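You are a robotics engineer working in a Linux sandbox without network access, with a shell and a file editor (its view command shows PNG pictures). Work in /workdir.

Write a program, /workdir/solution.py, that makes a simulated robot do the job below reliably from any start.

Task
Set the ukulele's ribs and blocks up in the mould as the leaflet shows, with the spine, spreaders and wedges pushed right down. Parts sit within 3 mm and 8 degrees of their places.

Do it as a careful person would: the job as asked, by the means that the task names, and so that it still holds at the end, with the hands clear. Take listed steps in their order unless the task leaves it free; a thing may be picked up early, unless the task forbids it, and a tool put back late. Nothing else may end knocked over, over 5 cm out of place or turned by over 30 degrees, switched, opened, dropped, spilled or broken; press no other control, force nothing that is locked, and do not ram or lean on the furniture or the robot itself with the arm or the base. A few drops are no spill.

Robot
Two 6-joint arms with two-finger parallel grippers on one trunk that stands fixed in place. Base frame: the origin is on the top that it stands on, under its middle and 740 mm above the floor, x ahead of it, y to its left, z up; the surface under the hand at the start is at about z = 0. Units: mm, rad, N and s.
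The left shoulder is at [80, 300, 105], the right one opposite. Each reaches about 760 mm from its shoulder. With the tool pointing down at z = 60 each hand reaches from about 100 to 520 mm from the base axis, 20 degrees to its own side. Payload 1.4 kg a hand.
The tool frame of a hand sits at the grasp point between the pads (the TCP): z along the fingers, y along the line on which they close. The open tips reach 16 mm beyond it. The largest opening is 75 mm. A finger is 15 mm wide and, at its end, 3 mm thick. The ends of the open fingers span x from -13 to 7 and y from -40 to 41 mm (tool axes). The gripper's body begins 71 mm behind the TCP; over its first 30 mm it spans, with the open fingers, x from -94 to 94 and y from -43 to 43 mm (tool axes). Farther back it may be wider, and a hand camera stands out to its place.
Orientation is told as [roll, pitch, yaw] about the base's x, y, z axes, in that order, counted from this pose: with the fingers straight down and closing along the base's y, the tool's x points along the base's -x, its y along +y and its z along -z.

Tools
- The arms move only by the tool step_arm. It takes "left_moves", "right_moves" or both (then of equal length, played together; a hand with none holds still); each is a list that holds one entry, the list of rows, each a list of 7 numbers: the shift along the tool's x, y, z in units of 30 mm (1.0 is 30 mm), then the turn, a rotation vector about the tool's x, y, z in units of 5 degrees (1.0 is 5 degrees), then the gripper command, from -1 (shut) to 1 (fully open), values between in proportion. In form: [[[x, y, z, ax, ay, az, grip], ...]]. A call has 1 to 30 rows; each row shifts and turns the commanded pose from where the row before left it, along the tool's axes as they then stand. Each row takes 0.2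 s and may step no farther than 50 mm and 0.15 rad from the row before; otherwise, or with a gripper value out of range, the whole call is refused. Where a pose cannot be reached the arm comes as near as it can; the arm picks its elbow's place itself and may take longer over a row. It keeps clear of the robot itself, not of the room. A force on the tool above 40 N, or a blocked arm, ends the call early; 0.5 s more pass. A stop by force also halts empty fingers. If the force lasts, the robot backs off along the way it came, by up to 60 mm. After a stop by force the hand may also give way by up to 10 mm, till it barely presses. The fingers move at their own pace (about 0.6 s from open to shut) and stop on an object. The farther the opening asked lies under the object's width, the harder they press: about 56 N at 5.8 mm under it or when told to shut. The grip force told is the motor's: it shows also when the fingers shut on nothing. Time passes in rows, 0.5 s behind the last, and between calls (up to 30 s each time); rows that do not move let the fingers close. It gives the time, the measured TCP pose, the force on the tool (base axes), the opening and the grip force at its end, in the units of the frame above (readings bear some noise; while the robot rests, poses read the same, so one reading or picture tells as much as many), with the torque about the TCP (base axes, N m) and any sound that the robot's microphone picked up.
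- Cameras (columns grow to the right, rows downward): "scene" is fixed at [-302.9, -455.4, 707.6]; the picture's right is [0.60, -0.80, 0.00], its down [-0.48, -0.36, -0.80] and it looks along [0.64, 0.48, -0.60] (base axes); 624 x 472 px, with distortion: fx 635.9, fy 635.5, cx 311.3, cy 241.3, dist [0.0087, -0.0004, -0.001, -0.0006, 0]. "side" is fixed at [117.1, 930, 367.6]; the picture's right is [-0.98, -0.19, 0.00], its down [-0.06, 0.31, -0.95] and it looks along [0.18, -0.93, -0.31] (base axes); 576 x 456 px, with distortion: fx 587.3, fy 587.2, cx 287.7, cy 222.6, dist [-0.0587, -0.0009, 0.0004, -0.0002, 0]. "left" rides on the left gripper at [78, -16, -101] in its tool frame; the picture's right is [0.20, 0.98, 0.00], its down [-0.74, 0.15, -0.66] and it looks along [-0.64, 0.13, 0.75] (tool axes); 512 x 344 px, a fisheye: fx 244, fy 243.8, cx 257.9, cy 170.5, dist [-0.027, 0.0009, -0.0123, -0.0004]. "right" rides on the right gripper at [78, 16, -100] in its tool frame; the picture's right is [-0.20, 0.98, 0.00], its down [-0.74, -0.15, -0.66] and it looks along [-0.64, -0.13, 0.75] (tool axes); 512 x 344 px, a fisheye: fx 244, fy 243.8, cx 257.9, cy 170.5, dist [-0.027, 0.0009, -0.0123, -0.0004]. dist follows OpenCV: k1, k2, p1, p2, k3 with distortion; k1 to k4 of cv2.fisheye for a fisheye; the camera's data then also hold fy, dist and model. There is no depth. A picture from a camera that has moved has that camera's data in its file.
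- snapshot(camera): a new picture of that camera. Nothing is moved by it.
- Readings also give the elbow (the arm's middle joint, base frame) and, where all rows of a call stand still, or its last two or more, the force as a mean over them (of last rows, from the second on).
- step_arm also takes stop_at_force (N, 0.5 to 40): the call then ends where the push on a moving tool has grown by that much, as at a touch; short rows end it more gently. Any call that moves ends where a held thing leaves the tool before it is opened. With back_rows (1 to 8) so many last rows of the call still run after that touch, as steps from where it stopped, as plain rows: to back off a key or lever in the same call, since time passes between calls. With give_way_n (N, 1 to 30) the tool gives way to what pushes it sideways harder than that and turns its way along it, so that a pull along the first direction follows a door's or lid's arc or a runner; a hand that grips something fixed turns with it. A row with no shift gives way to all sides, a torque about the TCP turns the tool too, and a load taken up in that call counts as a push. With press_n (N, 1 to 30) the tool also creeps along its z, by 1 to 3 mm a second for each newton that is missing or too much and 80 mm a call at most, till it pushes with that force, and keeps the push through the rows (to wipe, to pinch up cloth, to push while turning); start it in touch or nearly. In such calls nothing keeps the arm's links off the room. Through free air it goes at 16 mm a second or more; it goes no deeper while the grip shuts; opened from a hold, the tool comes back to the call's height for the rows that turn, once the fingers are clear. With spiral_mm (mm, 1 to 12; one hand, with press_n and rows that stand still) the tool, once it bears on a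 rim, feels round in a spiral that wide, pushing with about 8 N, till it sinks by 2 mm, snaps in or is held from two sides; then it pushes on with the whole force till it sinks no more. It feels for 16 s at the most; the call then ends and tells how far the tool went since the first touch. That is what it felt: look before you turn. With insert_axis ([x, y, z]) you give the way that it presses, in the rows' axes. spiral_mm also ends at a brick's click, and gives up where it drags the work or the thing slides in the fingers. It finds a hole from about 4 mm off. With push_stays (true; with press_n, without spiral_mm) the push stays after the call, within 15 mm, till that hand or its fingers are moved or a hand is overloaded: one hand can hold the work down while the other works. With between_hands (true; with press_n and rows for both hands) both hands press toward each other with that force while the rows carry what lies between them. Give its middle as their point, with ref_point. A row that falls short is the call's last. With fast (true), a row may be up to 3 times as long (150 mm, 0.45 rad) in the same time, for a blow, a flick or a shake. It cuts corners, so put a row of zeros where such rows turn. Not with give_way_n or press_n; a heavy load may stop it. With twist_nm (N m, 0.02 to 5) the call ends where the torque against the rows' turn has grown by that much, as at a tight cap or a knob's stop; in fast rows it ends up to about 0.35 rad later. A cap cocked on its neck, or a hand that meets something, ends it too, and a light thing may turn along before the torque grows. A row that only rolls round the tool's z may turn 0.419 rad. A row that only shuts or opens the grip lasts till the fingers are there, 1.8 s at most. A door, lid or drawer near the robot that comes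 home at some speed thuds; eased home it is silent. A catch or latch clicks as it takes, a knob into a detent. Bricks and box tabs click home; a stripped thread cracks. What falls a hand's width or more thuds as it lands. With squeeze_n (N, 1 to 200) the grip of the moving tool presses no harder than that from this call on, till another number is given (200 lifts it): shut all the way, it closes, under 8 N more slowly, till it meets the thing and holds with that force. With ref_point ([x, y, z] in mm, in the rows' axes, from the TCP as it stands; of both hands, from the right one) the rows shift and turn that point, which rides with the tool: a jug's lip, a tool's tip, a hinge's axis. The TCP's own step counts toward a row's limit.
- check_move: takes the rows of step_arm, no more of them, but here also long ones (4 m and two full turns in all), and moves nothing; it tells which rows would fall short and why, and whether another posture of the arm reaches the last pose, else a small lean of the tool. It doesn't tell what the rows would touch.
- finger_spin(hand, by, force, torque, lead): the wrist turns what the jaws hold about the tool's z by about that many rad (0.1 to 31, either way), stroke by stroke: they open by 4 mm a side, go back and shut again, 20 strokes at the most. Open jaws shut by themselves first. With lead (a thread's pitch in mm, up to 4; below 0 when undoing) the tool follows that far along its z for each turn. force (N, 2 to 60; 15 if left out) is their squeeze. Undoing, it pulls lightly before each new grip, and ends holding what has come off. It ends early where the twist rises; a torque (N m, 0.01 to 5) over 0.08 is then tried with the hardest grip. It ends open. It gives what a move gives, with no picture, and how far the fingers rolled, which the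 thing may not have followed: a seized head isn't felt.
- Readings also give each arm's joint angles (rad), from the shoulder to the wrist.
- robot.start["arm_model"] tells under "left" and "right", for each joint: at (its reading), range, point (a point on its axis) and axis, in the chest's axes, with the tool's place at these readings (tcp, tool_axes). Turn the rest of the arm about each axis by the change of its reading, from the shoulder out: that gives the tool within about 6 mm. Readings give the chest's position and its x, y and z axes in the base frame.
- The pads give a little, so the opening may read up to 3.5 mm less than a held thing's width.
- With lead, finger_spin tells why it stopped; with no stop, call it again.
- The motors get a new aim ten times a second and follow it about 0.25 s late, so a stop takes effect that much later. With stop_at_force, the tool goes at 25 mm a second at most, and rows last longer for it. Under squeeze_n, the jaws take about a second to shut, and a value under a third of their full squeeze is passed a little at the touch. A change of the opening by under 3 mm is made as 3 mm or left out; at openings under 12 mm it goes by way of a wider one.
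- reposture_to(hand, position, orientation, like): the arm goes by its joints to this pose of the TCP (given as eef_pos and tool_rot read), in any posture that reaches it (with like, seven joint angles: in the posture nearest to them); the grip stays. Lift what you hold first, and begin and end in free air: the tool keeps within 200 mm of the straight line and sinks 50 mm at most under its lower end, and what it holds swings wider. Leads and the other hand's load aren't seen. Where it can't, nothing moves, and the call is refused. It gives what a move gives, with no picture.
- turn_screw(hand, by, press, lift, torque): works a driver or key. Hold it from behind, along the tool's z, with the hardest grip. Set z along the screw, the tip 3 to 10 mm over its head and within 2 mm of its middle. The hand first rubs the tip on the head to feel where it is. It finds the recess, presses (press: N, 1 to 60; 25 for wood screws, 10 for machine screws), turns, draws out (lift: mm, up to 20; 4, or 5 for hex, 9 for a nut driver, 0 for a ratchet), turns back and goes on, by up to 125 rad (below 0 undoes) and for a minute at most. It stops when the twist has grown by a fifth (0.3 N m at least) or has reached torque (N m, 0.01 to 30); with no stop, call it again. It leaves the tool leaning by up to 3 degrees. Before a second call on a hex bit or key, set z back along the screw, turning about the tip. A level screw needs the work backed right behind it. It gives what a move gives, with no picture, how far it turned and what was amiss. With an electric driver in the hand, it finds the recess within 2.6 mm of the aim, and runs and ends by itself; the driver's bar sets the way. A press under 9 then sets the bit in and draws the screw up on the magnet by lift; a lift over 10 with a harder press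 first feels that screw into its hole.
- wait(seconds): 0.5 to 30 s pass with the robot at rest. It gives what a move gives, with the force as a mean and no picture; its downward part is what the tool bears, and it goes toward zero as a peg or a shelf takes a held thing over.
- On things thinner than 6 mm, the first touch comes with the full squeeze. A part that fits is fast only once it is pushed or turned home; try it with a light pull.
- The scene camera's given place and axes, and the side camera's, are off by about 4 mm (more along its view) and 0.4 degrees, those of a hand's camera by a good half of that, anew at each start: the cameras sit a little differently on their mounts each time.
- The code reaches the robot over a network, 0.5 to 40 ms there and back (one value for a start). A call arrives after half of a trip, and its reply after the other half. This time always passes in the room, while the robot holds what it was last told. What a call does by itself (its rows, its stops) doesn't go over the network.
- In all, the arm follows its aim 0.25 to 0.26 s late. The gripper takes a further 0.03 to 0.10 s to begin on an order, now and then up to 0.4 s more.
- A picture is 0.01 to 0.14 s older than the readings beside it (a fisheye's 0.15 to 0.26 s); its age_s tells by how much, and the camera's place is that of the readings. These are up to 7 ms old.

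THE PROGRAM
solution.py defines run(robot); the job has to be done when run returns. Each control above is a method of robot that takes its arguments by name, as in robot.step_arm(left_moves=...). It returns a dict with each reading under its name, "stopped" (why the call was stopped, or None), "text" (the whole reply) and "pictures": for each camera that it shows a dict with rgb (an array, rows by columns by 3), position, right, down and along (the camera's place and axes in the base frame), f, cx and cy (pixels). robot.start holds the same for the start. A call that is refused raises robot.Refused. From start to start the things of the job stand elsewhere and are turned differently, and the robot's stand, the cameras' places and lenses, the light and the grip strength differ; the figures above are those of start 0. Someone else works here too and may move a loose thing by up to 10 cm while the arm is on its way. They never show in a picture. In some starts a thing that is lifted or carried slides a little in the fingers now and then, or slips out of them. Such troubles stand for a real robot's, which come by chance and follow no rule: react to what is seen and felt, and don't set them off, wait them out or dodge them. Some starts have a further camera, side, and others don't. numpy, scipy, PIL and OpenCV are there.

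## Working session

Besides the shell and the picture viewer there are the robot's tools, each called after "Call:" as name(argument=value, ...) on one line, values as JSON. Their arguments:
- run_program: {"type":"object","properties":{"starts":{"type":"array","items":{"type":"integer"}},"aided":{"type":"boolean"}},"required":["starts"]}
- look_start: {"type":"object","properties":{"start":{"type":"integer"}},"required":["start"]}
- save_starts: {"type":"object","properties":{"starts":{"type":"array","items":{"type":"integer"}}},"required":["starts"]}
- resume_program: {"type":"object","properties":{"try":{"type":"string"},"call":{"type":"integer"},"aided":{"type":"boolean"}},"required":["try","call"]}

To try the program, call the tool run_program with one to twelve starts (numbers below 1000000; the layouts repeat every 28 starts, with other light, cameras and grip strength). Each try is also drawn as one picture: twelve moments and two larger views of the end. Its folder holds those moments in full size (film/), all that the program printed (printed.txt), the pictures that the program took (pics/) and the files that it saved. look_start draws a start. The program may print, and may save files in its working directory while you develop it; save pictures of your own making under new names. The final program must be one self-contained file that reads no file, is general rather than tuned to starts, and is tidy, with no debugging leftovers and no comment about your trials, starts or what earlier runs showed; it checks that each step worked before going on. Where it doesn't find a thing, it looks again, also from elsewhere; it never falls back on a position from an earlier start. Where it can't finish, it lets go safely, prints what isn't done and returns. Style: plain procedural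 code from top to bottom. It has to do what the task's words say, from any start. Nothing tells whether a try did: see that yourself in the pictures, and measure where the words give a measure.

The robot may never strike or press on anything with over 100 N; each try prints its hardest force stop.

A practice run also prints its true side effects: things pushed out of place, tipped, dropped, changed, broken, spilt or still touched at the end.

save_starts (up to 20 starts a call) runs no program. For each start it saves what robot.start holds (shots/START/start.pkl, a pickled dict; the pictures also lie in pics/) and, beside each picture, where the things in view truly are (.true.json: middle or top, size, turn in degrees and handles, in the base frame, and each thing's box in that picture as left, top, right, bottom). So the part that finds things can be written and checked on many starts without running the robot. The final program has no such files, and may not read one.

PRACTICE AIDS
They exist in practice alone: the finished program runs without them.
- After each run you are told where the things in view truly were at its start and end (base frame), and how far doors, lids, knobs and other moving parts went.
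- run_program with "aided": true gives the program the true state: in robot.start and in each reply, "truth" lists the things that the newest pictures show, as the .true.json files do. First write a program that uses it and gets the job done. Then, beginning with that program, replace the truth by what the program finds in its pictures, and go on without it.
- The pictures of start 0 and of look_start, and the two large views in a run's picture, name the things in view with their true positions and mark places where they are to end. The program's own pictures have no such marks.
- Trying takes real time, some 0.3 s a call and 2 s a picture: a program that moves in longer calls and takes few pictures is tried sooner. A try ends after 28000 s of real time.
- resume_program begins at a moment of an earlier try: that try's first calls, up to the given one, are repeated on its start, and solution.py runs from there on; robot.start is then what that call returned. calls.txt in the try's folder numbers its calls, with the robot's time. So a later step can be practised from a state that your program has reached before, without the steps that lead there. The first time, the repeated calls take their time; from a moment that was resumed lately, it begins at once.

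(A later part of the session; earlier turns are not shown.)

```bash
cd /workdir; ls src dev runs; cat src/00_head.py src/10_geometry.py src/20_shapes.py
```

```text
dev:
__pycache__
ba0.py
ba1.pkl
ba2.pkl
base0.py
build.py
bundle.py
cam0.py
ed.py
edge0.py
ex2.py
ex3.py
ex4.py
ex5.py
ex6.py
ex7.py
kin0.py
load.py
mont.py
mould0.py
parts0.py
show.py
t1.py
t10.py
t11.py
t12.py
t13.py
t2.py
t20.py
t21.py
t3.py
t4.py
t5.py
t6.py
t7.py
t8.py
t9.py
tail.py

runs:
003_start0
004_start2
004_start24
005_start2
006_start5
007_start2
007_start30
008_start0
008_start25
009_start25
009_start6

src:
00_head.py
10_geometry.py
20_shapes.py
30_vision.py
40_arm.py
50_motion.py
60_looking.py
"""Set a ukulele's ribs, blocks, spine, spreaders and wedges up in their mould.

All places are in the mould's frame, in mm: the origin lies on the table under the mould's
middle, x points to its red dot and z up. Poses are 4 x 4 matrices.
"""
import functools
import itertools
from types import SimpleNamespace

import cv2
import numpy as np
from scipy.interpolate import CubicSpline
from scipy.spatial import ConvexHull, cKDTree
from scipy.spatial.transform import Rotation


class Setback(Exception):
    """A step did not work; the text says how."""
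# ---------------------------------------------------------------------------------------------
# Geometry
# ---------------------------------------------------------------------------------------------

X, Y, Z = range(3)
inverse = np.linalg.inv
norm = np.linalg.norm


def unit(vectors):
    return vectors / (norm(vectors, axis=-1, keepdims=True) + 1e-12)


def frame(rotation, place):
    pose = np.zeros(np.broadcast_shapes(np.shape(rotation)[:-2], np.shape(place)[:-1]) + (4, 4))
    pose[..., :3, :3] = rotation
    pose[..., :3, 3] = place
    pose[..., 3, 3] = 1
    return pose


def shift(x=0.0, y=0.0, z=0.0):
    return frame(np.eye(3), np.stack(np.broadcast_arrays(x, y, z), -1))


def spin(axis, angle):
    """A turn about a coordinate axis."""
    pose = frame(np.eye(3), np.zeros(np.shape(angle) + (3,)))
    i, j = (axis + 1) % 3, (axis + 2) % 3
    pose[..., i, i] = pose[..., j, j] = np.cos(angle)
    pose[..., j, i] = np.sin(angle)
    pose[..., i, j] = -np.sin(angle)
    return pose


def twist(step):
    """The pose for six numbers: a shift and a rotation vector."""
    step = np.array(step, float)
    return frame(Rotation.from_rotvec(step[..., 3:]).as_matrix(), step[..., :3])


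def untwist(pose):
    turn = Rotation.from_matrix(pose[..., :3, :3]).as_rotvec()
    return np.concatenate([pose[..., :3, 3], turn], -1)


def apply(pose, points):
    return points @ np.swapaxes(pose[..., :3, :3], -1, -2) + pose[..., None, :3, 3]


def between(start, end, spacing):
    """Poses on the straight way from start (left out) to end, about spacing mm apart."""
    step = untwist(inverse(start) @ end)
    count = int(max(norm(step[:3]), 200 * norm(step[3:])) / spacing) + 1
    return start @ twist(np.outer(np.arange(1, count + 1) / count, step))


def wrap(angle):
    return (angle + np.pi) % (2 * np.pi) - np.pi
# ---------------------------------------------------------------------------------------------
# Shapes: each has points on its edges, flat faces that hide things, and points on its skin
# ---------------------------------------------------------------------------------------------

MOULD_TOP, MOULD_FLOOR, GROOVE_FLOOR = 52.0, 16.0, 12.0
MOULD_HALF = (145.0, 107.8)
MOULD_CORNER = 20.6
BEARINGS = [0, 8, 16, 24, 32, 42, 54, 66, 78, 90, 102, 114, 126, 138, 150, 160, 170, 180]
CAVITY = [118.98, 119.64, 119.56, 116.44, 109.32, 93.47, 69.4, 57.74, 56.25, 60.61, 71.53,
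          85.97, 99.71, 111.92, 119.43, 120.72, 119.98, 118.5]
GROOVE = [(115.7, 97.4, 19.3), (97.4, 85.5, 7.4), (85.5, -86.5, 9.3), (-86.5, -98.7, 7.4),
          (-98.7, -115.4, 15.3)]
RIB_PLAY, RIB_THICKNESS, RIB_HEIGHT, RIB_MIDDLE = 0.6, 2.5, 55.0, 50.0
SPINE = (171.0, 18.0, 40.0)
SPINE_NOTCHES = (-59.2, 23.0, 69.0)
SPINE_NOTCH_WIDTH, SPINE_NOTCH_FLOOR = 18.0, 22.0
SPREADER_THICKNESS, SPREADER_HEIGHT = 16.0, 47.0
SPREADER_NOTCH = (19.5, 18.0)
SPREADER_BEVEL = (3.0, 8.0)
WEDGE = (12.0, 14.0, 87.0)
WEDGE_POINT = (8.0, 25.0)
HOLDER = (30.0, 31.0, 35.0)
HOLDER_FLOOR = 4.0
LEAFLET = (420.0, 297.0, 0.47)

# A finger's sections along the tool's z: z, the far and near x, and the thickness.
FINGER = [(15.7, -4.9, 9.3, 0.8), (-14.7, -27.4, 9.3, 6.2), (-42.0, -44.6, 9.3, 17.4),
          (-71.0, -76.0, 16.0, 25.0)]
FINGERTIP = 16.0
WIDEST = 75.0


def level(points, z):
    return np.column_stack([points, np.full(len(points), z)])


def ring(points):
    return np.vstack([points, points[:1]])


def rectangle(length, width):
    return np.array([[1, 1], [-1, 1], [-1, -1], [1, -1]]) * [length / 2, width / 2]


def along(line, spacing=2.5):
    """Evenly spread points on a polyline, with its direction at each."""
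    line = np.asarray(line, float)
    steps = np.diff(line, axis=0)
    reach = np.concatenate([[0], np.cumsum(norm(steps, axis=1))])
    count = max(1, round(reach[-1] / spacing))
    marks = (np.arange(count) + 0.5) * reach[-1] / count
    piece = np.searchsorted(reach, marks) - 1
    tangents = unit(steps[piece])
    return line[piece] + tangents * (marks - reach[piece])[:, None], tangents


def sides(corners):
    return list(zip(corners, np.roll(corners, -1, 0)))


def band(line, other):
    """The four-cornered faces between two polylines."""
    return np.stack([line[:-1], line[1:], other[1:], other[:-1]], 1)


def wall(line, low, high):
    return band(level(line, low), level(line, high))


def box_faces(low, high):
    low, high = np.array(low, float), np.array(high, float)
    plan = rectangle(*(high - low)[:2]) + (high + low)[:2] / 2
    return np.vstack([wall(ring(plan), low[Z], high[Z]),
                      [level(plan, low[Z]), level(plan, high[Z])]])


def skin_points(faces, spacing=3.0):
    points = []
    for a, b, c, d in faces:
        u = np.linspace(0, 1, int(max(norm(b - a), norm(c - d)) / spacing) + 2)[:, None, None]
        v = np.linspace(0, 1, int(max(norm(d - a), norm(c - b)) / spacing) + 2)[:, None]
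        points.append(((a + u * (b - a)) * (1 - v) + (d + u * (c - d)) * v).reshape(-1, 3))
    points = np.vstack(points)
    return points[np.unique(np.round(points / (spacing / 2)), axis=0, return_index=True)[1]]


def new_shape(lines, faces, top=None, spacing=2.5, skin_spacing=3.0):
    """top is the polyline by which the shape is searched for from above."""
    points, tangents = (np.vstack(half) for half in zip(*(along(l, spacing) for l in lines)))
    faces = np.vstack(faces)
    skin = skin_points(faces, skin_spacing)
    return SimpleNamespace(points=points, tangents=tangents, faces=faces, top=top, red_side=None,
                           skin=skin, tree=cKDTree(skin))


def half_outline(inset=0.0, count=73):
    """The left half of the cavity's outline, from the neck end to the tail end."""
    bearing = np.linspace(0, np.pi, count)
    radius = CubicSpline(np.radians(BEARINGS), CAVITY, bc_type="clamped")(bearing)
    line = radius[:, None] * np.column_stack([np.cos(bearing), np.sin(bearing)])
    return line - inset * outward(line)


def outward(line):
    return unit(np.gradient(line, axis=0)) @ [[0, -1], [1, 0]]


def mould_shape():
    half = half_outline()
    cavity = np.vstack([half, half[-2::-1] * [1, -1]])
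    angles = np.arange(4)[:, None] * np.pi / 2 + np.linspace(0, np.pi / 2, 6)
    centres = rectangle(*(2 * (np.array(MOULD_HALF) - MOULD_CORNER)))[:, None]
    outside = centres + MOULD_CORNER * np.stack([np.cos(angles), np.sin(angles)], -1)
    outside = ring(outside.reshape(-1, 2))
    groove = np.array([(x, width) for *ends, width in GROOVE for x in ends])
    groove = np.vstack([groove, groove[::-1] * [1, -1]])
    turn = np.linspace(0, 2 * np.pi, 17)
    dot = np.column_stack([132.7 + 5.1 * np.cos(turn), 5.1 * np.sin(turn)])
    rim = cavity[::2]
    border = rim / np.abs(rim / np.subtract(MOULD_HALF, 2)).max(1, keepdims=True)
    lines = [level(cavity, MOULD_TOP), level(cavity, MOULD_FLOOR), level(outside, MOULD_TOP),
             level(outside, 0), level(dot, MOULD_TOP), *sides(level(groove, MOULD_FLOOR))]
    faces = [wall(rim * 1.003, MOULD_FLOOR, MOULD_TOP), wall(outside, 0, MOULD_TOP),
             band(level(rim * 1.01, MOULD_TOP), level(border, MOULD_TOP))]
    shape = new_shape(lines, faces, [level(cavity, MOULD_TOP), level(outside, MOULD_TOP)], 3.0)
    floor = skin_points(band(level(half, MOULD_FLOOR), level(half * [1, -1], MOULD_FLOOR)))
    shape.skin = np.vstack([shape.skin, floor])
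    return shape


def rib_line(side, inset):
    line = half_outline(RIB_PLAY + inset)
    line[[0, -1], Y] = RIB_PLAY
    return (line - [0, RIB_MIDDLE]) * [1, side]


def rib_shape(side):
    """A rib's edges also know on which side of them its red wood lies."""
    outer, middle, inner = (rib_line(side, inset * RIB_THICKNESS) for inset in (0, 0.5, 1))
    lines, inward = [], []
    for line, into in ((outer, -side), (inner, side)):
        for z, up in ((0, 1), (RIB_HEIGHT, -1)):
            lines.append(level(line, z))
            across = into * np.cross(along(lines[-1])[1], [0, 0, 1])
            inward.append(np.stack([across, np.broadcast_to([0, 0, up], across.shape)], 1))
        for end, beside in ((0, 1), (-1, -2)):
            lines.append([[*line[end], 0], [*line[end], RIB_HEIGHT]])
            ways = unit(level([middle[end] - line[end], line[beside] - line[end]], 0))
            inward.append(np.tile(ways, (len(along(lines[-1])[0]), 1, 1)))
    shape = new_shape(lines, [wall(middle[::2], 0, RIB_HEIGHT)], [level(middle, RIB_HEIGHT)])
    shape.red_side = np.vstack(inward)
    return shape


def slab_shape(profile, thickness, boxes):
    """A profile in x and z with a thickness in y; boxes (x from, to, z from, to) fill it."""
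    front, back = (np.insert(np.array(profile, float), Y, y, 1)
                   for y in (-thickness / 2, thickness / 2))
    lines = sides(front) + sides(back) + list(zip(front, back))
    faces = [box_faces((a, -thickness / 2, c), (b, thickness / 2, d)) for a, b, c, d in boxes]
    top = [[np.array(a), np.array(b)] for a, b in lines if a[Z] == b[Z] == front[:, Z].max()]
    return new_shape(lines, faces, top, 2.0)


def block_shape(width, thickness, height):
    half = width / 2
    profile = [(-half, 0), (half, 0), (half, height), (-half, height)]
    return slab_shape(profile, thickness, [(-half, half, 0, height)])


def spine_shape():
    half, height, floor = SPINE[X] / 2, SPINE[Z], SPINE_NOTCH_FLOOR
    cuts = [x + way * SPINE_NOTCH_WIDTH / 2 for x in SPINE_NOTCHES for way in (-1, 1)]
    profile = [(half, height), (half, 0), (-half, 0), (-half, height)]
    for a, b in zip(cuts[::2], cuts[1::2]):
        profile += [(a, height), (a, floor), (b, floor), (b, height)]
    teeth = np.reshape([-half, *cuts, half], (-1, 2))
    boxes = [(-half, half, 0, floor)] + [(a, b, floor, height) for a, b in teeth]
    return slab_shape(profile, SPINE[Y], boxes)


def spreader_shape(length):
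    half, height = length / 2, SPREADER_HEIGHT
    notch, depth = SPREADER_NOTCH[0] / 2, SPREADER_NOTCH[1]
    foot = half - SPREADER_BEVEL[0]
    right = [(half, height), (half, SPREADER_BEVEL[1]), (foot, 0), (notch, 0), (notch, depth)]
    boxes = [(-foot, -notch, 0, depth), (notch, foot, 0, depth), (-half, half, depth, height)]
    return slab_shape(right + [(-x, z) for x, z in right[::-1]], SPREADER_THICKNESS, boxes)


def wedge_shape():
    half, point, taper = WEDGE[X] / 2, WEDGE_POINT[0] / 2, WEDGE_POINT[1]
    right = [(point, 0), (half, taper), (half, WEDGE[Z])]
    boxes = [(-point, point, 0, taper), (-half, half, taper, WEDGE[Z])]
    return slab_shape(right + [(-x, z) for x, z in right[::-1]], WEDGE[Y], boxes)


def leaflet_shape():
    """The sheet leans back from its foot, which lies on the y axis."""
    width, height, lean = LEAFLET
    foot = np.array([[0, -width / 2, 0], [0, width / 2, 0]])
    head = foot + height * np.array([np.sin(lean), 0, np.cos(lean)])
    sheet = band(foot, head)
    props = [band(np.array([a, b]), np.array([b * [1, 1, 0], b])) for a, b in zip(foot, head)]
    return new_shape(sides(sheet[0]), [sheet, *props], [foot], 6.0, 6.0)


def fingers_shape(opening):
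    """The outline of the open fingers as their own camera sees it."""
    lines = []
    for side in (1, -1):
        backs = [(near, side * (opening / 2 + thick), z) for z, _, near, thick in FINGER[:3]]
        pads = [(far, side * opening / 2, z) for z, far, _, _ in FINGER[:3]]
        lines += [backs, pads, [pads[0], backs[0]]]
    return new_shape(lines, [box_faces((-94, -43, -101), (0, 43, -71))], spacing=1.5)


def gripper_pieces(opening):
    """The corners of the convex pieces of a hand: fingers, body and camera."""
    pieces = []
    for side in (1, -1):
        sections = [[(x, side * (opening / 2 + y), z) for x in (far, near)
                     for y in (0, max(thick, 3))] for z, far, near, thick in FINGER]
        pieces += [np.array(a + b) for a, b in zip(sections, sections[1:])]
    for low, high in (((-98, -58, -200), (15, 58, -68)), ((15, -45, -150), (102, 45, -74))):
        pieces.append(np.array(list(itertools.product(*zip(low, high))), float))
    return pieces
```

```bash
cd /workdir; cat src/30_vision.py src/40_arm.py
```

```text
# ---------------------------------------------------------------------------------------------
# Vision: shapes are fitted to the edges in the pictures
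# ---------------------------------------------------------------------------------------------

# Brightness, two colour differences, and a redness that pale wood and the mat lack.
CHANNELS = np.array([[0.33, 0.34, 0.33], [1.0, -1.0, 0.0], [0.0, 0.7, -0.7],
                     [1.0, -1.64, 0.68]], np.float32)
FISHEYE_RADIUS = 250
NARROWING = (4.0, 3.0, 2.0, 1.5, 1.0, 0.8)
DIRECTIONS = 12


def camera_pose(picture):
    axes = np.column_stack([picture["right"], picture["down"], picture["along"]])
    return frame(Rotation.from_matrix(axes).as_matrix(), picture["position"])


def new_view(picture, pose):
    height, width = picture["rgb"].shape[:2]
    usable = np.zeros((height, width), np.uint8)
    usable[3:-3, 3:-3] = 1
    lens = {key: picture[key] for key in ("f", "fy", "cx", "cy", "dist", "model")}
    if lens["model"] == "fisheye":
        rows, columns = np.indices(usable.shape)
        usable[np.hypot(columns - lens["cx"], rows - lens["cy"]) > FISHEYE_RADIUS] = 0
    colours = np.ascontiguousarray(picture["rgb"].astype(np.float32) @ CHANNELS.T)
    return SimpleNamespace(colours=colours, usable=usable, lens=lens, pose=pose)


def to_pixels(lens, points):
    """Where points, given in the camera's frame, lie in its picture."""
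    x, y, z = np.moveaxis(points, -1, 0)
    k = lens["dist"]
    if lens["model"] == "fisheye":
        radius = np.hypot(x, y) + 1e-9
        angle = np.arctan2(radius, z)
        square = np.minimum(angle ** 2, 1.7)
        scale = angle * np.polyval([*k[::-1], 1], square) / radius
        u, v = x * scale, y * scale
    else:
        x, y = x / np.maximum(z, 1), y / np.maximum(z, 1)
        square = np.minimum(x * x + y * y, 1.0)
        scale = np.polyval([k[4], k[1], k[0], 1], square)
        u = x * scale + 2 * k[2] * x * y + k[3] * (square + 2 * x * x)
        v = y * scale + 2 * k[3] * x * y + k[2] * (square + 2 * y * y)
    return np.stack([lens["f"] * u + lens["cx"], lens["fy"] * v + lens["cy"]], -1)


def project(view, points):
    return to_pixels(view.lens, (points - view.pose[:3, 3]) @ view.pose[:3, :3])


def at_pixels(image, pixels):
    """The image's values at the pixels; pixels outside it take those of its border."""
    column = np.clip(np.round(pixels[..., 0]), 0, image.shape[1] - 1).astype(int)
    row = np.clip(np.round(pixels[..., 1]), 0, image.shape[0] - 1).astype(int)
    return image[row, column]


def mask_gripper(view, mount, opening):
    """Mark what the hand hides from its own camera."""
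    covered = np.zeros_like(view.usable)
    for corners in gripper_pieces(opening)[:-2]:
        points = np.linspace(corners[:, None], corners, 5).reshape(-1, 3)
        pixels = to_pixels(view.lens, apply(inverse(mount), points))
        cv2.fillConvexPoly(covered, cv2.convexHull(np.round(pixels).astype(np.int32)), 1)
    rail = np.linspace([7.5, -58, -62], [7.5, 58, -62], 12)
    pixels = np.round(to_pixels(view.lens, apply(inverse(mount), rail))).astype(np.int32)
    cv2.fillPoly(covered, [np.vstack([pixels, pixels[[-1, 0]] + [0, 300]]).astype(np.int32)], 1)
    view.usable[cv2.dilate(covered, np.ones((7, 7), np.uint8)) > 0] = 0


def hidden(points, eye, faces):
    """Which points lie behind one of the faces."""
    corners, rays = (faces - eye).astype(np.float32), (points - eye).astype(np.float32)
    normals = unit(np.cross(corners[:, 2] - corners[:, 0], corners[:, 3] - corners[:, 1]))
    distance = (normals * corners[:, 0]).sum(1)
    facing = np.sign(distance)[:, None]
    behind = rays @ (normals * facing).T > np.abs(distance) + 0.3
    for k in range(4):
        behind &= rays @ (unit(np.cross(corners[:, k], corners[:, k - 3])) * facing).T >= 0
    return behind.any(1)


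def visible_edges(view, shape, pose, blockers):
    """The indices of the shape's edge points that the view can show."""
    points, eye = apply(pose, shape.points), view.pose[:3, 3]
    shown = at_pixels(view.usable, project(view, points)) > 0
    if shape.red_side is not None:
        facing = np.einsum("ijk,ik->ij", shape.red_side @ pose[:3, :3].T, points - eye)
        shown &= facing[:, 0] * facing[:, 1] < 0
    index = np.flatnonzero(shown)
    faces = np.vstack([apply(pose, shape.faces), *blockers])
    return index[~hidden(points[index], eye, faces)]


def match_edges(view, shape, pose, index, sigma):
    """For edge points: their pixels, normals, the offset and weight of the edge found there,
    and how many pixels each stands for (at most one)."""
    points = apply(pose, shape.points[index])
    pixels = project(view, points)
    tangents = project(view, points + shape.tangents[index] @ pose[:3, :3].T) - pixels
    share = np.minimum(1, norm(tangents, axis=1))
    tangents = unit(tangents)
    normals = tangents[:, ::-1] * [1, -1]
    reach = max(3, 2.5 * sigma) + 1
    offsets = np.arange(-reach, reach + 0.1, 0.5)
    spots = pixels[:, None] + offsets[:, None] * normals[:, None]
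    left, middle, right = (
        cv2.remap(view.colours, (spots + aside * tangents[:, None]).astype(np.float32), None,
                  cv2.INTER_CUBIC, borderMode=cv2.BORDER_REPLICATE) for aside in (-1.2, 0, 1.2))
    profile = (left + middle + right) / 3
    slope, lengthwise = profile[:, 2:] - profile[:, :-2], (right - left)[:, 2:-2] / 2.4
    if shape.red_side is None:
        slope, lengthwise = norm(slope[..., :3], axis=-1), norm(lengthwise[..., :3], axis=-1)
    else:
        inward = project(view, points + shape.red_side[index].sum(1) @ pose[:3, :3].T) - pixels
        slope = np.maximum(0, 2 * slope[..., 3] * np.sign((inward * normals).sum(1))[:, None])
        lengthwise = 2 * lengthwise[..., 3]
    before, peak, after = slope[:, :-2], slope[:, 1:-1], slope[:, 2:]
    places = offsets[2:-2] + 0.25 * (before - after) / np.minimum(before - 2 * peak + after, -1e-6)
    faint = 0.04 * (np.abs(profile[:, 2:-2, 0]) + 25)
    weights = peak ** 2 / (peak ** 2 + faint ** 2 + 12 * lengthwise ** 2)
    weights *= np.exp(-0.5 * np.minimum((places / sigma) ** 2, 50))
    weights *= (peak >= before) & (peak > after)
    best = (np.arange(len(index)), weights.argmax(1))
    return pixels, normals, np.where(weights[best] > 0, places[best], 0), weights[best], share


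def fit(views, shape, expected, spread, pivot=None, blockers=(), sigmas=NARROWING, first=None):
    """Fit a shape's pose to the views.

    It may differ from the expected pose by about spread (three shifts and three turns, or the
    root of their covariance) along the axes of pivot. The result has the pose, its covariance,
    the number of edge points in view, and as its quality the share of them that lie on an edge.
    """
    pivot = expected if pivot is None else pivot
    spread = np.diag(spread) if np.ndim(spread) == 1 else spread
    pose, local = expected if first is None else first, inverse(pivot) @ expected
    scaled = np.linalg.pinv(spread) @ untwist(inverse(pivot) @ pose @ inverse(local))
    for round_, sigma in enumerate(sigmas):
        if round_ % 3 == 0:
            shown = [visible_edges(view, shape, pose, blockers) for view in views]
        normal, gradient, found, count = np.eye(6), -scaled, 0.0, 0.0
        for view, index in zip(views, shown):
            if len(index) == 0:
                continue
            pixels, normals, offsets, weights, share = match_edges(view, shape, pose, index, sigma)
            points = apply(pose, shape.points[index])
            moved = project(view, points + 0.1 * pivot[:3, :3].T[:, None]) - pixels
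            by_shift = (moved * normals).sum(-1).T / 0.1
            levers = apply(inverse(pivot), points)
            slope = np.hstack([by_shift, np.cross(levers, by_shift)]) @ spread
            trust = weights * share / (1 + sigma ** 2)
            normal += slope.T @ (slope * trust[:, None])
            gradient += slope.T @ (trust * offsets)
            found, count = found + weights @ share, count + share.sum()
        scaled = scaled + np.linalg.solve(normal, gradient)
        pose = pivot @ twist(spread @ scaled) @ local
    return SimpleNamespace(pose=pose, quality=found / (count + 5), count=count,
                           covariance=spread @ inverse(normal) @ spread.T, surprise=norm(scaled))


def edge_maps(colours, usable, blur):
    """For each of the directions, how much of an edge runs that way at each pixel."""
    smooth = cv2.GaussianBlur(colours[..., :3], (0, 0), 0.8)
    gain = 100 / 8 / (smooth[..., 0] + 25)
    dx, dy = (cv2.Sobel(smooth, -1, *order) for order in ((1, 0), (0, 1)))
    xx, xy, yy = ((a * b).sum(-1) * gain ** 2 for a, b in ((dx, dx), (dx, dy), (dy, dy)))
    strength = (xx + yy) / (xx + yy + 12) * usable
    xx, xy, yy = (value / (xx + yy + 1e-3) for value in (xx, xy, yy))
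    maps = []
    for angle in np.arange(DIRECTIONS) * np.pi / DIRECTIONS:
        sine, cosine = float(np.sin(angle)), float(np.cos(angle))
        across = np.square(sine ** 2 * xx - 2 * sine * cosine * xy + cosine ** 2 * yy)
        response = cv2.dilate(across * across * across * strength, np.ones((3, 3), np.uint8))
        maps.append(cv2.GaussianBlur(response, (0, 0), blur))
    return np.array(maps)


def direction_bins(tangents):
    angle = np.arctan2(tangents[..., 1], tangents[..., 0])
    return np.round(angle / np.pi * DIRECTIONS).astype(int) % DIRECTIONS


def likeliest_poses(view, shape, expected, spread, pivot, blockers=(), count=3):
    """Out of many poses within the spread, the few that put most of the shape on edges."""
    maps = np.moveaxis(edge_maps(view.colours, view.usable, 2.0), 0, -1)
    index = visible_edges(view, shape, expected, blockers)
    index = index[::len(index) // 150 + 1]
    spread = np.diag(spread) if np.ndim(spread) == 1 else spread
    points = apply(inverse(pivot) @ expected, shape.points[index])
    ahead = apply(expected, shape.points[index] + shape.tangents[index])
    bins = direction_bins(project(view, ahead) - project(view, apply(pivot, points)))
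    chance, kept = np.random.default_rng(0), np.zeros((1, 6))
    for width in (1.3, 0.5, 0.25, 0.12):
        draws = np.resize(kept, (2500, 6)) + width * chance.normal(size=(2500, 6))
        poses = inverse(view.pose) @ pivot @ twist(draws @ spread.T)
        responses = at_pixels(maps, to_pixels(view.lens, apply(poses, points)))
        scores = responses[:, np.arange(len(bins)), bins].sum(1) - 0.1 * (draws ** 2).sum(1)
        kept = draws[np.argsort(-scores)[:40]]
    return pivot @ twist(kept[:count * 5:5] @ spread.T) @ inverse(pivot) @ expected


def fit_widely(view, shape, expected, spread, pivot, blockers=(), good=0.6):
    """Fit a shape; where it does not lock on at once, search the whole spread first."""
    best = fit([view], shape, expected, spread, pivot, blockers)
    if best.quality < good and best.count > 10:
        for first in likeliest_poses(view, shape, expected, spread, pivot, blockers):
            found = fit([view], shape, expected, spread, pivot, blockers, (5, 4, *NARROWING), first)
            best = max(best, found, key=lambda result: result.quality)
    return best


def plan_edges(views, z, low, high):
    """Edge maps, 3 mm a cell, of the plane at height z as all the views show it."""
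    xs, ys = (np.arange(a, b, 1.5) for a, b in zip(low, low + (high - low) // 3 * 3 - 0.1))
    grid = np.stack(np.broadcast_arrays(xs, ys[:, None], z), -1).astype(np.float32)
    total, seen = 0, 0
    for view in views:
        pixels = project(view, grid).astype(np.float32)
        steep = unit(view.pose[:3, 3] - grid)[..., Z] > 0.35
        usable = (at_pixels(view.usable, pixels) * steep).astype(np.float32)
        colours = cv2.remap(view.colours, pixels, None, cv2.INTER_LINEAR)
        total, seen = total + edge_maps(colours, usable, 0.8)[:, ::2, ::2], seen + usable[::2, ::2]
    return total / (seen + 0.5)


def search_plan(maps, low, top, count):
    """The likeliest poses on the table of a shape whose top outline is given."""
    size = sum(norm(np.diff(line, axis=0), axis=1).sum() for line in top)
    points, tangents = (np.vstack(half) for half in zip(*(along(l, size / 70) for l in top)))
    radius = norm(points[:, :2], axis=1).max()
    margin = int(radius / 3) + 2
    padded = np.pad(maps, ((0, 0), (margin, margin), (margin, margin)))
    height, width = maps.shape[1:]
    best, best_yaw = np.zeros((2, height, width), np.float32)
    for yaw in np.arange(0, 2 * np.pi, min(0.13, 4 / radius)):
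        turn = spin(Z, yaw)
        cells = np.round(apply(turn, points) / 3).astype(int) + margin
        score = np.zeros_like(best)
        for (column, row, _), k in zip(cells, direction_bins(apply(turn, tangents))):
            score += padded[k, row:row + height, column:column + width]
        best_yaw[score > best] = yaw
        best = np.maximum(best, score)
    poses = []
    for _ in range(count):
        row, column = np.unravel_index(best.argmax(), best.shape)
        poses.append(shift(*(low + 3 * np.array([column, row]))) @ spin(Z, best_yaw[row, column]))
        cv2.circle(best, (int(column), int(row)), 4, 0, -1)
    return poses
# ---------------------------------------------------------------------------------------------
# The arms: kinematics, and what the pictures teach about their errors
# ---------------------------------------------------------------------------------------------

SHOULDER = (20.0, 105.0)
UPPER_ARM = 264.0
FOREARM = (-60.0, 245.0)
WRIST = 74.0
WRIST_TO_TOOL = (44.0, 0.0, 166.3)
DOWN = np.diag([-1.0, 1.0, -1.0, 1.0])
READY = np.array([0.0, 0.1, 1.6, 1.2, 0.0, 0.0])
FRICTION = np.array([8, 20, 16, 18, 18, 14]) / 1000

# The errors of an arm, six numbers a row: where its base stands, then for each joint its
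# offset, gain, backlash and sag, and last how the tool sits on the wrist.
ERROR_MEAN = np.zeros((6, 6))
ERROR_MEAN[3] = [0.003, 0, 0, 0.003, 0.003, 0.003]
ERROR_SPREAD = np.array([
    [12, 12, 1.5, 0.002, 0.002, 0.03],
    [0.04] * 6,
    [0.008] * 6,
    [0.002, 0.001, 0.001, 0.002, 0.002, 0.002],
    [0, 0.01, 0.01, 0.01, 0.01, 0],
    [1, 1, 1, 0.005, 0.005, 0.005]])
ARM_NOISE = np.array([0.8, 0.8, 0.8, 0.004, 0.004, 0.004])


def links(arm, joints):
    """The frames of the six joints and of the tool in the base frame, as the motors tell."""
    joints = np.moveaxis(joints, -1, 0)
    steps = [shift(*arm.foot) @ spin(Z, joints[0]),
             shift(SHOULDER[0], 0, SHOULDER[1]) @ spin(Y, joints[1]),
             shift(z=UPPER_ARM) @ spin(Y, joints[2]),
             shift(FOREARM[0], 0, FOREARM[1]) @ spin(Y, joints[3]),
             shift(z=WRIST) @ spin(X, joints[4]),
             spin(Z, joints[5]),
             shift(*WRIST_TO_TOOL)]
    return list(itertools.accumulate(steps, np.matmul))


def solve_joints(arm, pose):
    """The joint angles for a tool pose in the base frame; NaN where it is too far."""
    wrist = (pose @ inverse(shift(*WRIST_TO_TOOL)))[..., :3, 3] - arm.foot
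    swing = np.arctan2(wrist[..., Y], wrist[..., X])
    upright = spin(Z, -swing) @ pose
    pitch = np.arctan2(upright[..., X, Z], upright[..., Z, Z]) % (2 * np.pi)
    bend = -np.arcsin(np.clip(upright[..., Y, Z], -1, 1))
    rolled = spin(X, -bend) @ spin(Y, -pitch) @ upright
    roll = np.arctan2(rolled[..., Y, X], rolled[..., X, X])
    out = np.hypot(wrist[..., X], wrist[..., Y]) - SHOULDER[0] - WRIST * np.sin(pitch)
    up = wrist[..., Z] - SHOULDER[1] - WRIST * np.cos(pitch)
    forearm = np.hypot(*FOREARM)
    cosine = (out ** 2 + up ** 2 - UPPER_ARM ** 2 - forearm ** 2) / (2 * UPPER_ARM * forearm)
    fold = np.arccos(np.where(np.abs(cosine) <= 1, cosine, np.nan))
    lift = np.arctan2(out, up) - np.arctan2(forearm * np.sin(fold), UPPER_ARM + forearm * cosine)
    elbow = fold - np.arctan2(*FOREARM)
    return np.stack([swing, lift, elbow, pitch - lift - elbow, bend, roll], -1)


def joint_room(arm, joints):
    """How far the nearest joint is from its limit; below zero where out of reach."""
    room = np.minimum(joints - arm.limits[:, 0], arm.limits[:, 1] - joints).min(-1)
    return np.nan_to_num(room, nan=-1.0)


def joint_errors(arm, joints, slack, errors):
    frames = links(arm, joints)
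    hand = frames[-1] @ shift(-WRIST_TO_TOOL[X], 0, -100)
    load = np.stack([np.cross(hand[..., :3, 3] - joint[..., :3, 3], joint[..., :3, axis])[..., Z]
                     for joint, axis in zip(frames, (Z, Y, Y, Y, X, Z))], -1) / 300
    return errors[1] + errors[2] * (joints - READY) - errors[3] * slack + errors[4] * load


def tool_pose(arm, joints, slack=0.0, errors=None):
    """Where the tool truly is at these readings, in the mould's frame."""
    errors = arm.errors if errors is None else errors
    true_joints = joints + joint_errors(arm, joints, slack, errors)
    return arm.base @ twist(errors[0]) @ links(arm, true_joints)[-1] @ twist(errors[5])


def joints_for(arm, pose):
    """The readings at which the tool truly has this pose."""
    errors = arm.errors
    in_base = inverse(arm.base @ twist(errors[0])) @ pose @ inverse(twist(errors[5]))
    true_joints = solve_joints(arm, in_base)
    return true_joints - joint_errors(arm, true_joints - errors[1], 0.0, errors)


def calibrate(arm):
    """Fit the arm's errors to all poses that its camera has measured."""
    joints, slack, seen, weights = (np.array(column) for column in zip(*arm.sightings))

    def misfit(scaled):
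        errors = ERROR_MEAN + ERROR_SPREAD * scaled.reshape(6, 6)
        off = untwist(inverse(seen) @ tool_pose(arm, joints, slack, errors))
        return (weights @ off[..., None])[..., 0]

    scaled = ((arm.errors - ERROR_MEAN) / (ERROR_SPREAD + 1e-12)).ravel()
    for _ in range(3 if len(joints) < 10 else 1):
        residual = misfit(scaled)
        slope = np.stack([(misfit(scaled + 0.01 * step) - residual) / 0.01
                          for step in np.eye(36)], -1)
        trust = 1 / np.sqrt(1 + (residual ** 2).sum(1) / (30 if len(joints) >= 6 else np.inf))
        slope = (slope * trust[:, None, None]).reshape(-1, 36)
        residual = (residual * trust[:, None]).ravel()
        normal = slope.T @ slope + np.eye(36)
        scaled = scaled - np.linalg.solve(normal, slope.T @ residual + scaled)
    arm.errors = ERROR_MEAN + ERROR_SPREAD * scaled.reshape(6, 6)
    arm.doubt = inverse(normal)


def tool_spread(arm):
    """The root of the covariance of the tool's pose, in its own axes, as the arm stands."""
    nudged = arm.errors + 0.01 * ERROR_SPREAD * np.eye(36).reshape(36, 6, 6)
    poses = np.array([tool_pose(arm, arm.joints, arm.slack, errors) for errors in nudged])
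    slope = untwist(inverse(tool_pose(arm, arm.joints, arm.slack)) @ poses) / 0.01
    return np.linalg.cholesky(slope.T @ arm.doubt @ slope + np.diag(ARM_NOISE ** 2))


def read_pose(reply, name):
    turn = Rotation.from_euler("xyz", reply[name + "_tool_rot"]).as_matrix()
    return frame(turn, reply[name + "_eef_pos"]) @ DOWN


def new_arm(start, name):
    model = start["arm_model"][name]
    side = 1 if name == "left" else -1
    ranges = np.array(model["range"])[[0, 1, 3, 4, 5, 6]]
    ranges[4] -= np.pi / 2
    ranges[[0, 4, 5]] *= -side
    foot = np.add(model["point"][0], start["chest position"]) * [1, 1, 0]
    arm = SimpleNamespace(
        name=name, side=side, foot=foot, limits=np.sort(ranges), base=np.eye(4),
        errors=ERROR_MEAN.copy(), doubt=np.eye(36), sightings=[], command=read_pose(start, name),
        lag=np.array([-FRICTION, FRICTION]), slack=np.zeros(6), grip=1.0,
        opening=start[name + "_opening"], held=None, in_hand=None, parked=False)
    arm.joints = solve_joints(arm, arm.command)
    arm.mount = inverse(arm.command) @ camera_pose(start["pictures"][name])
    return arm
```

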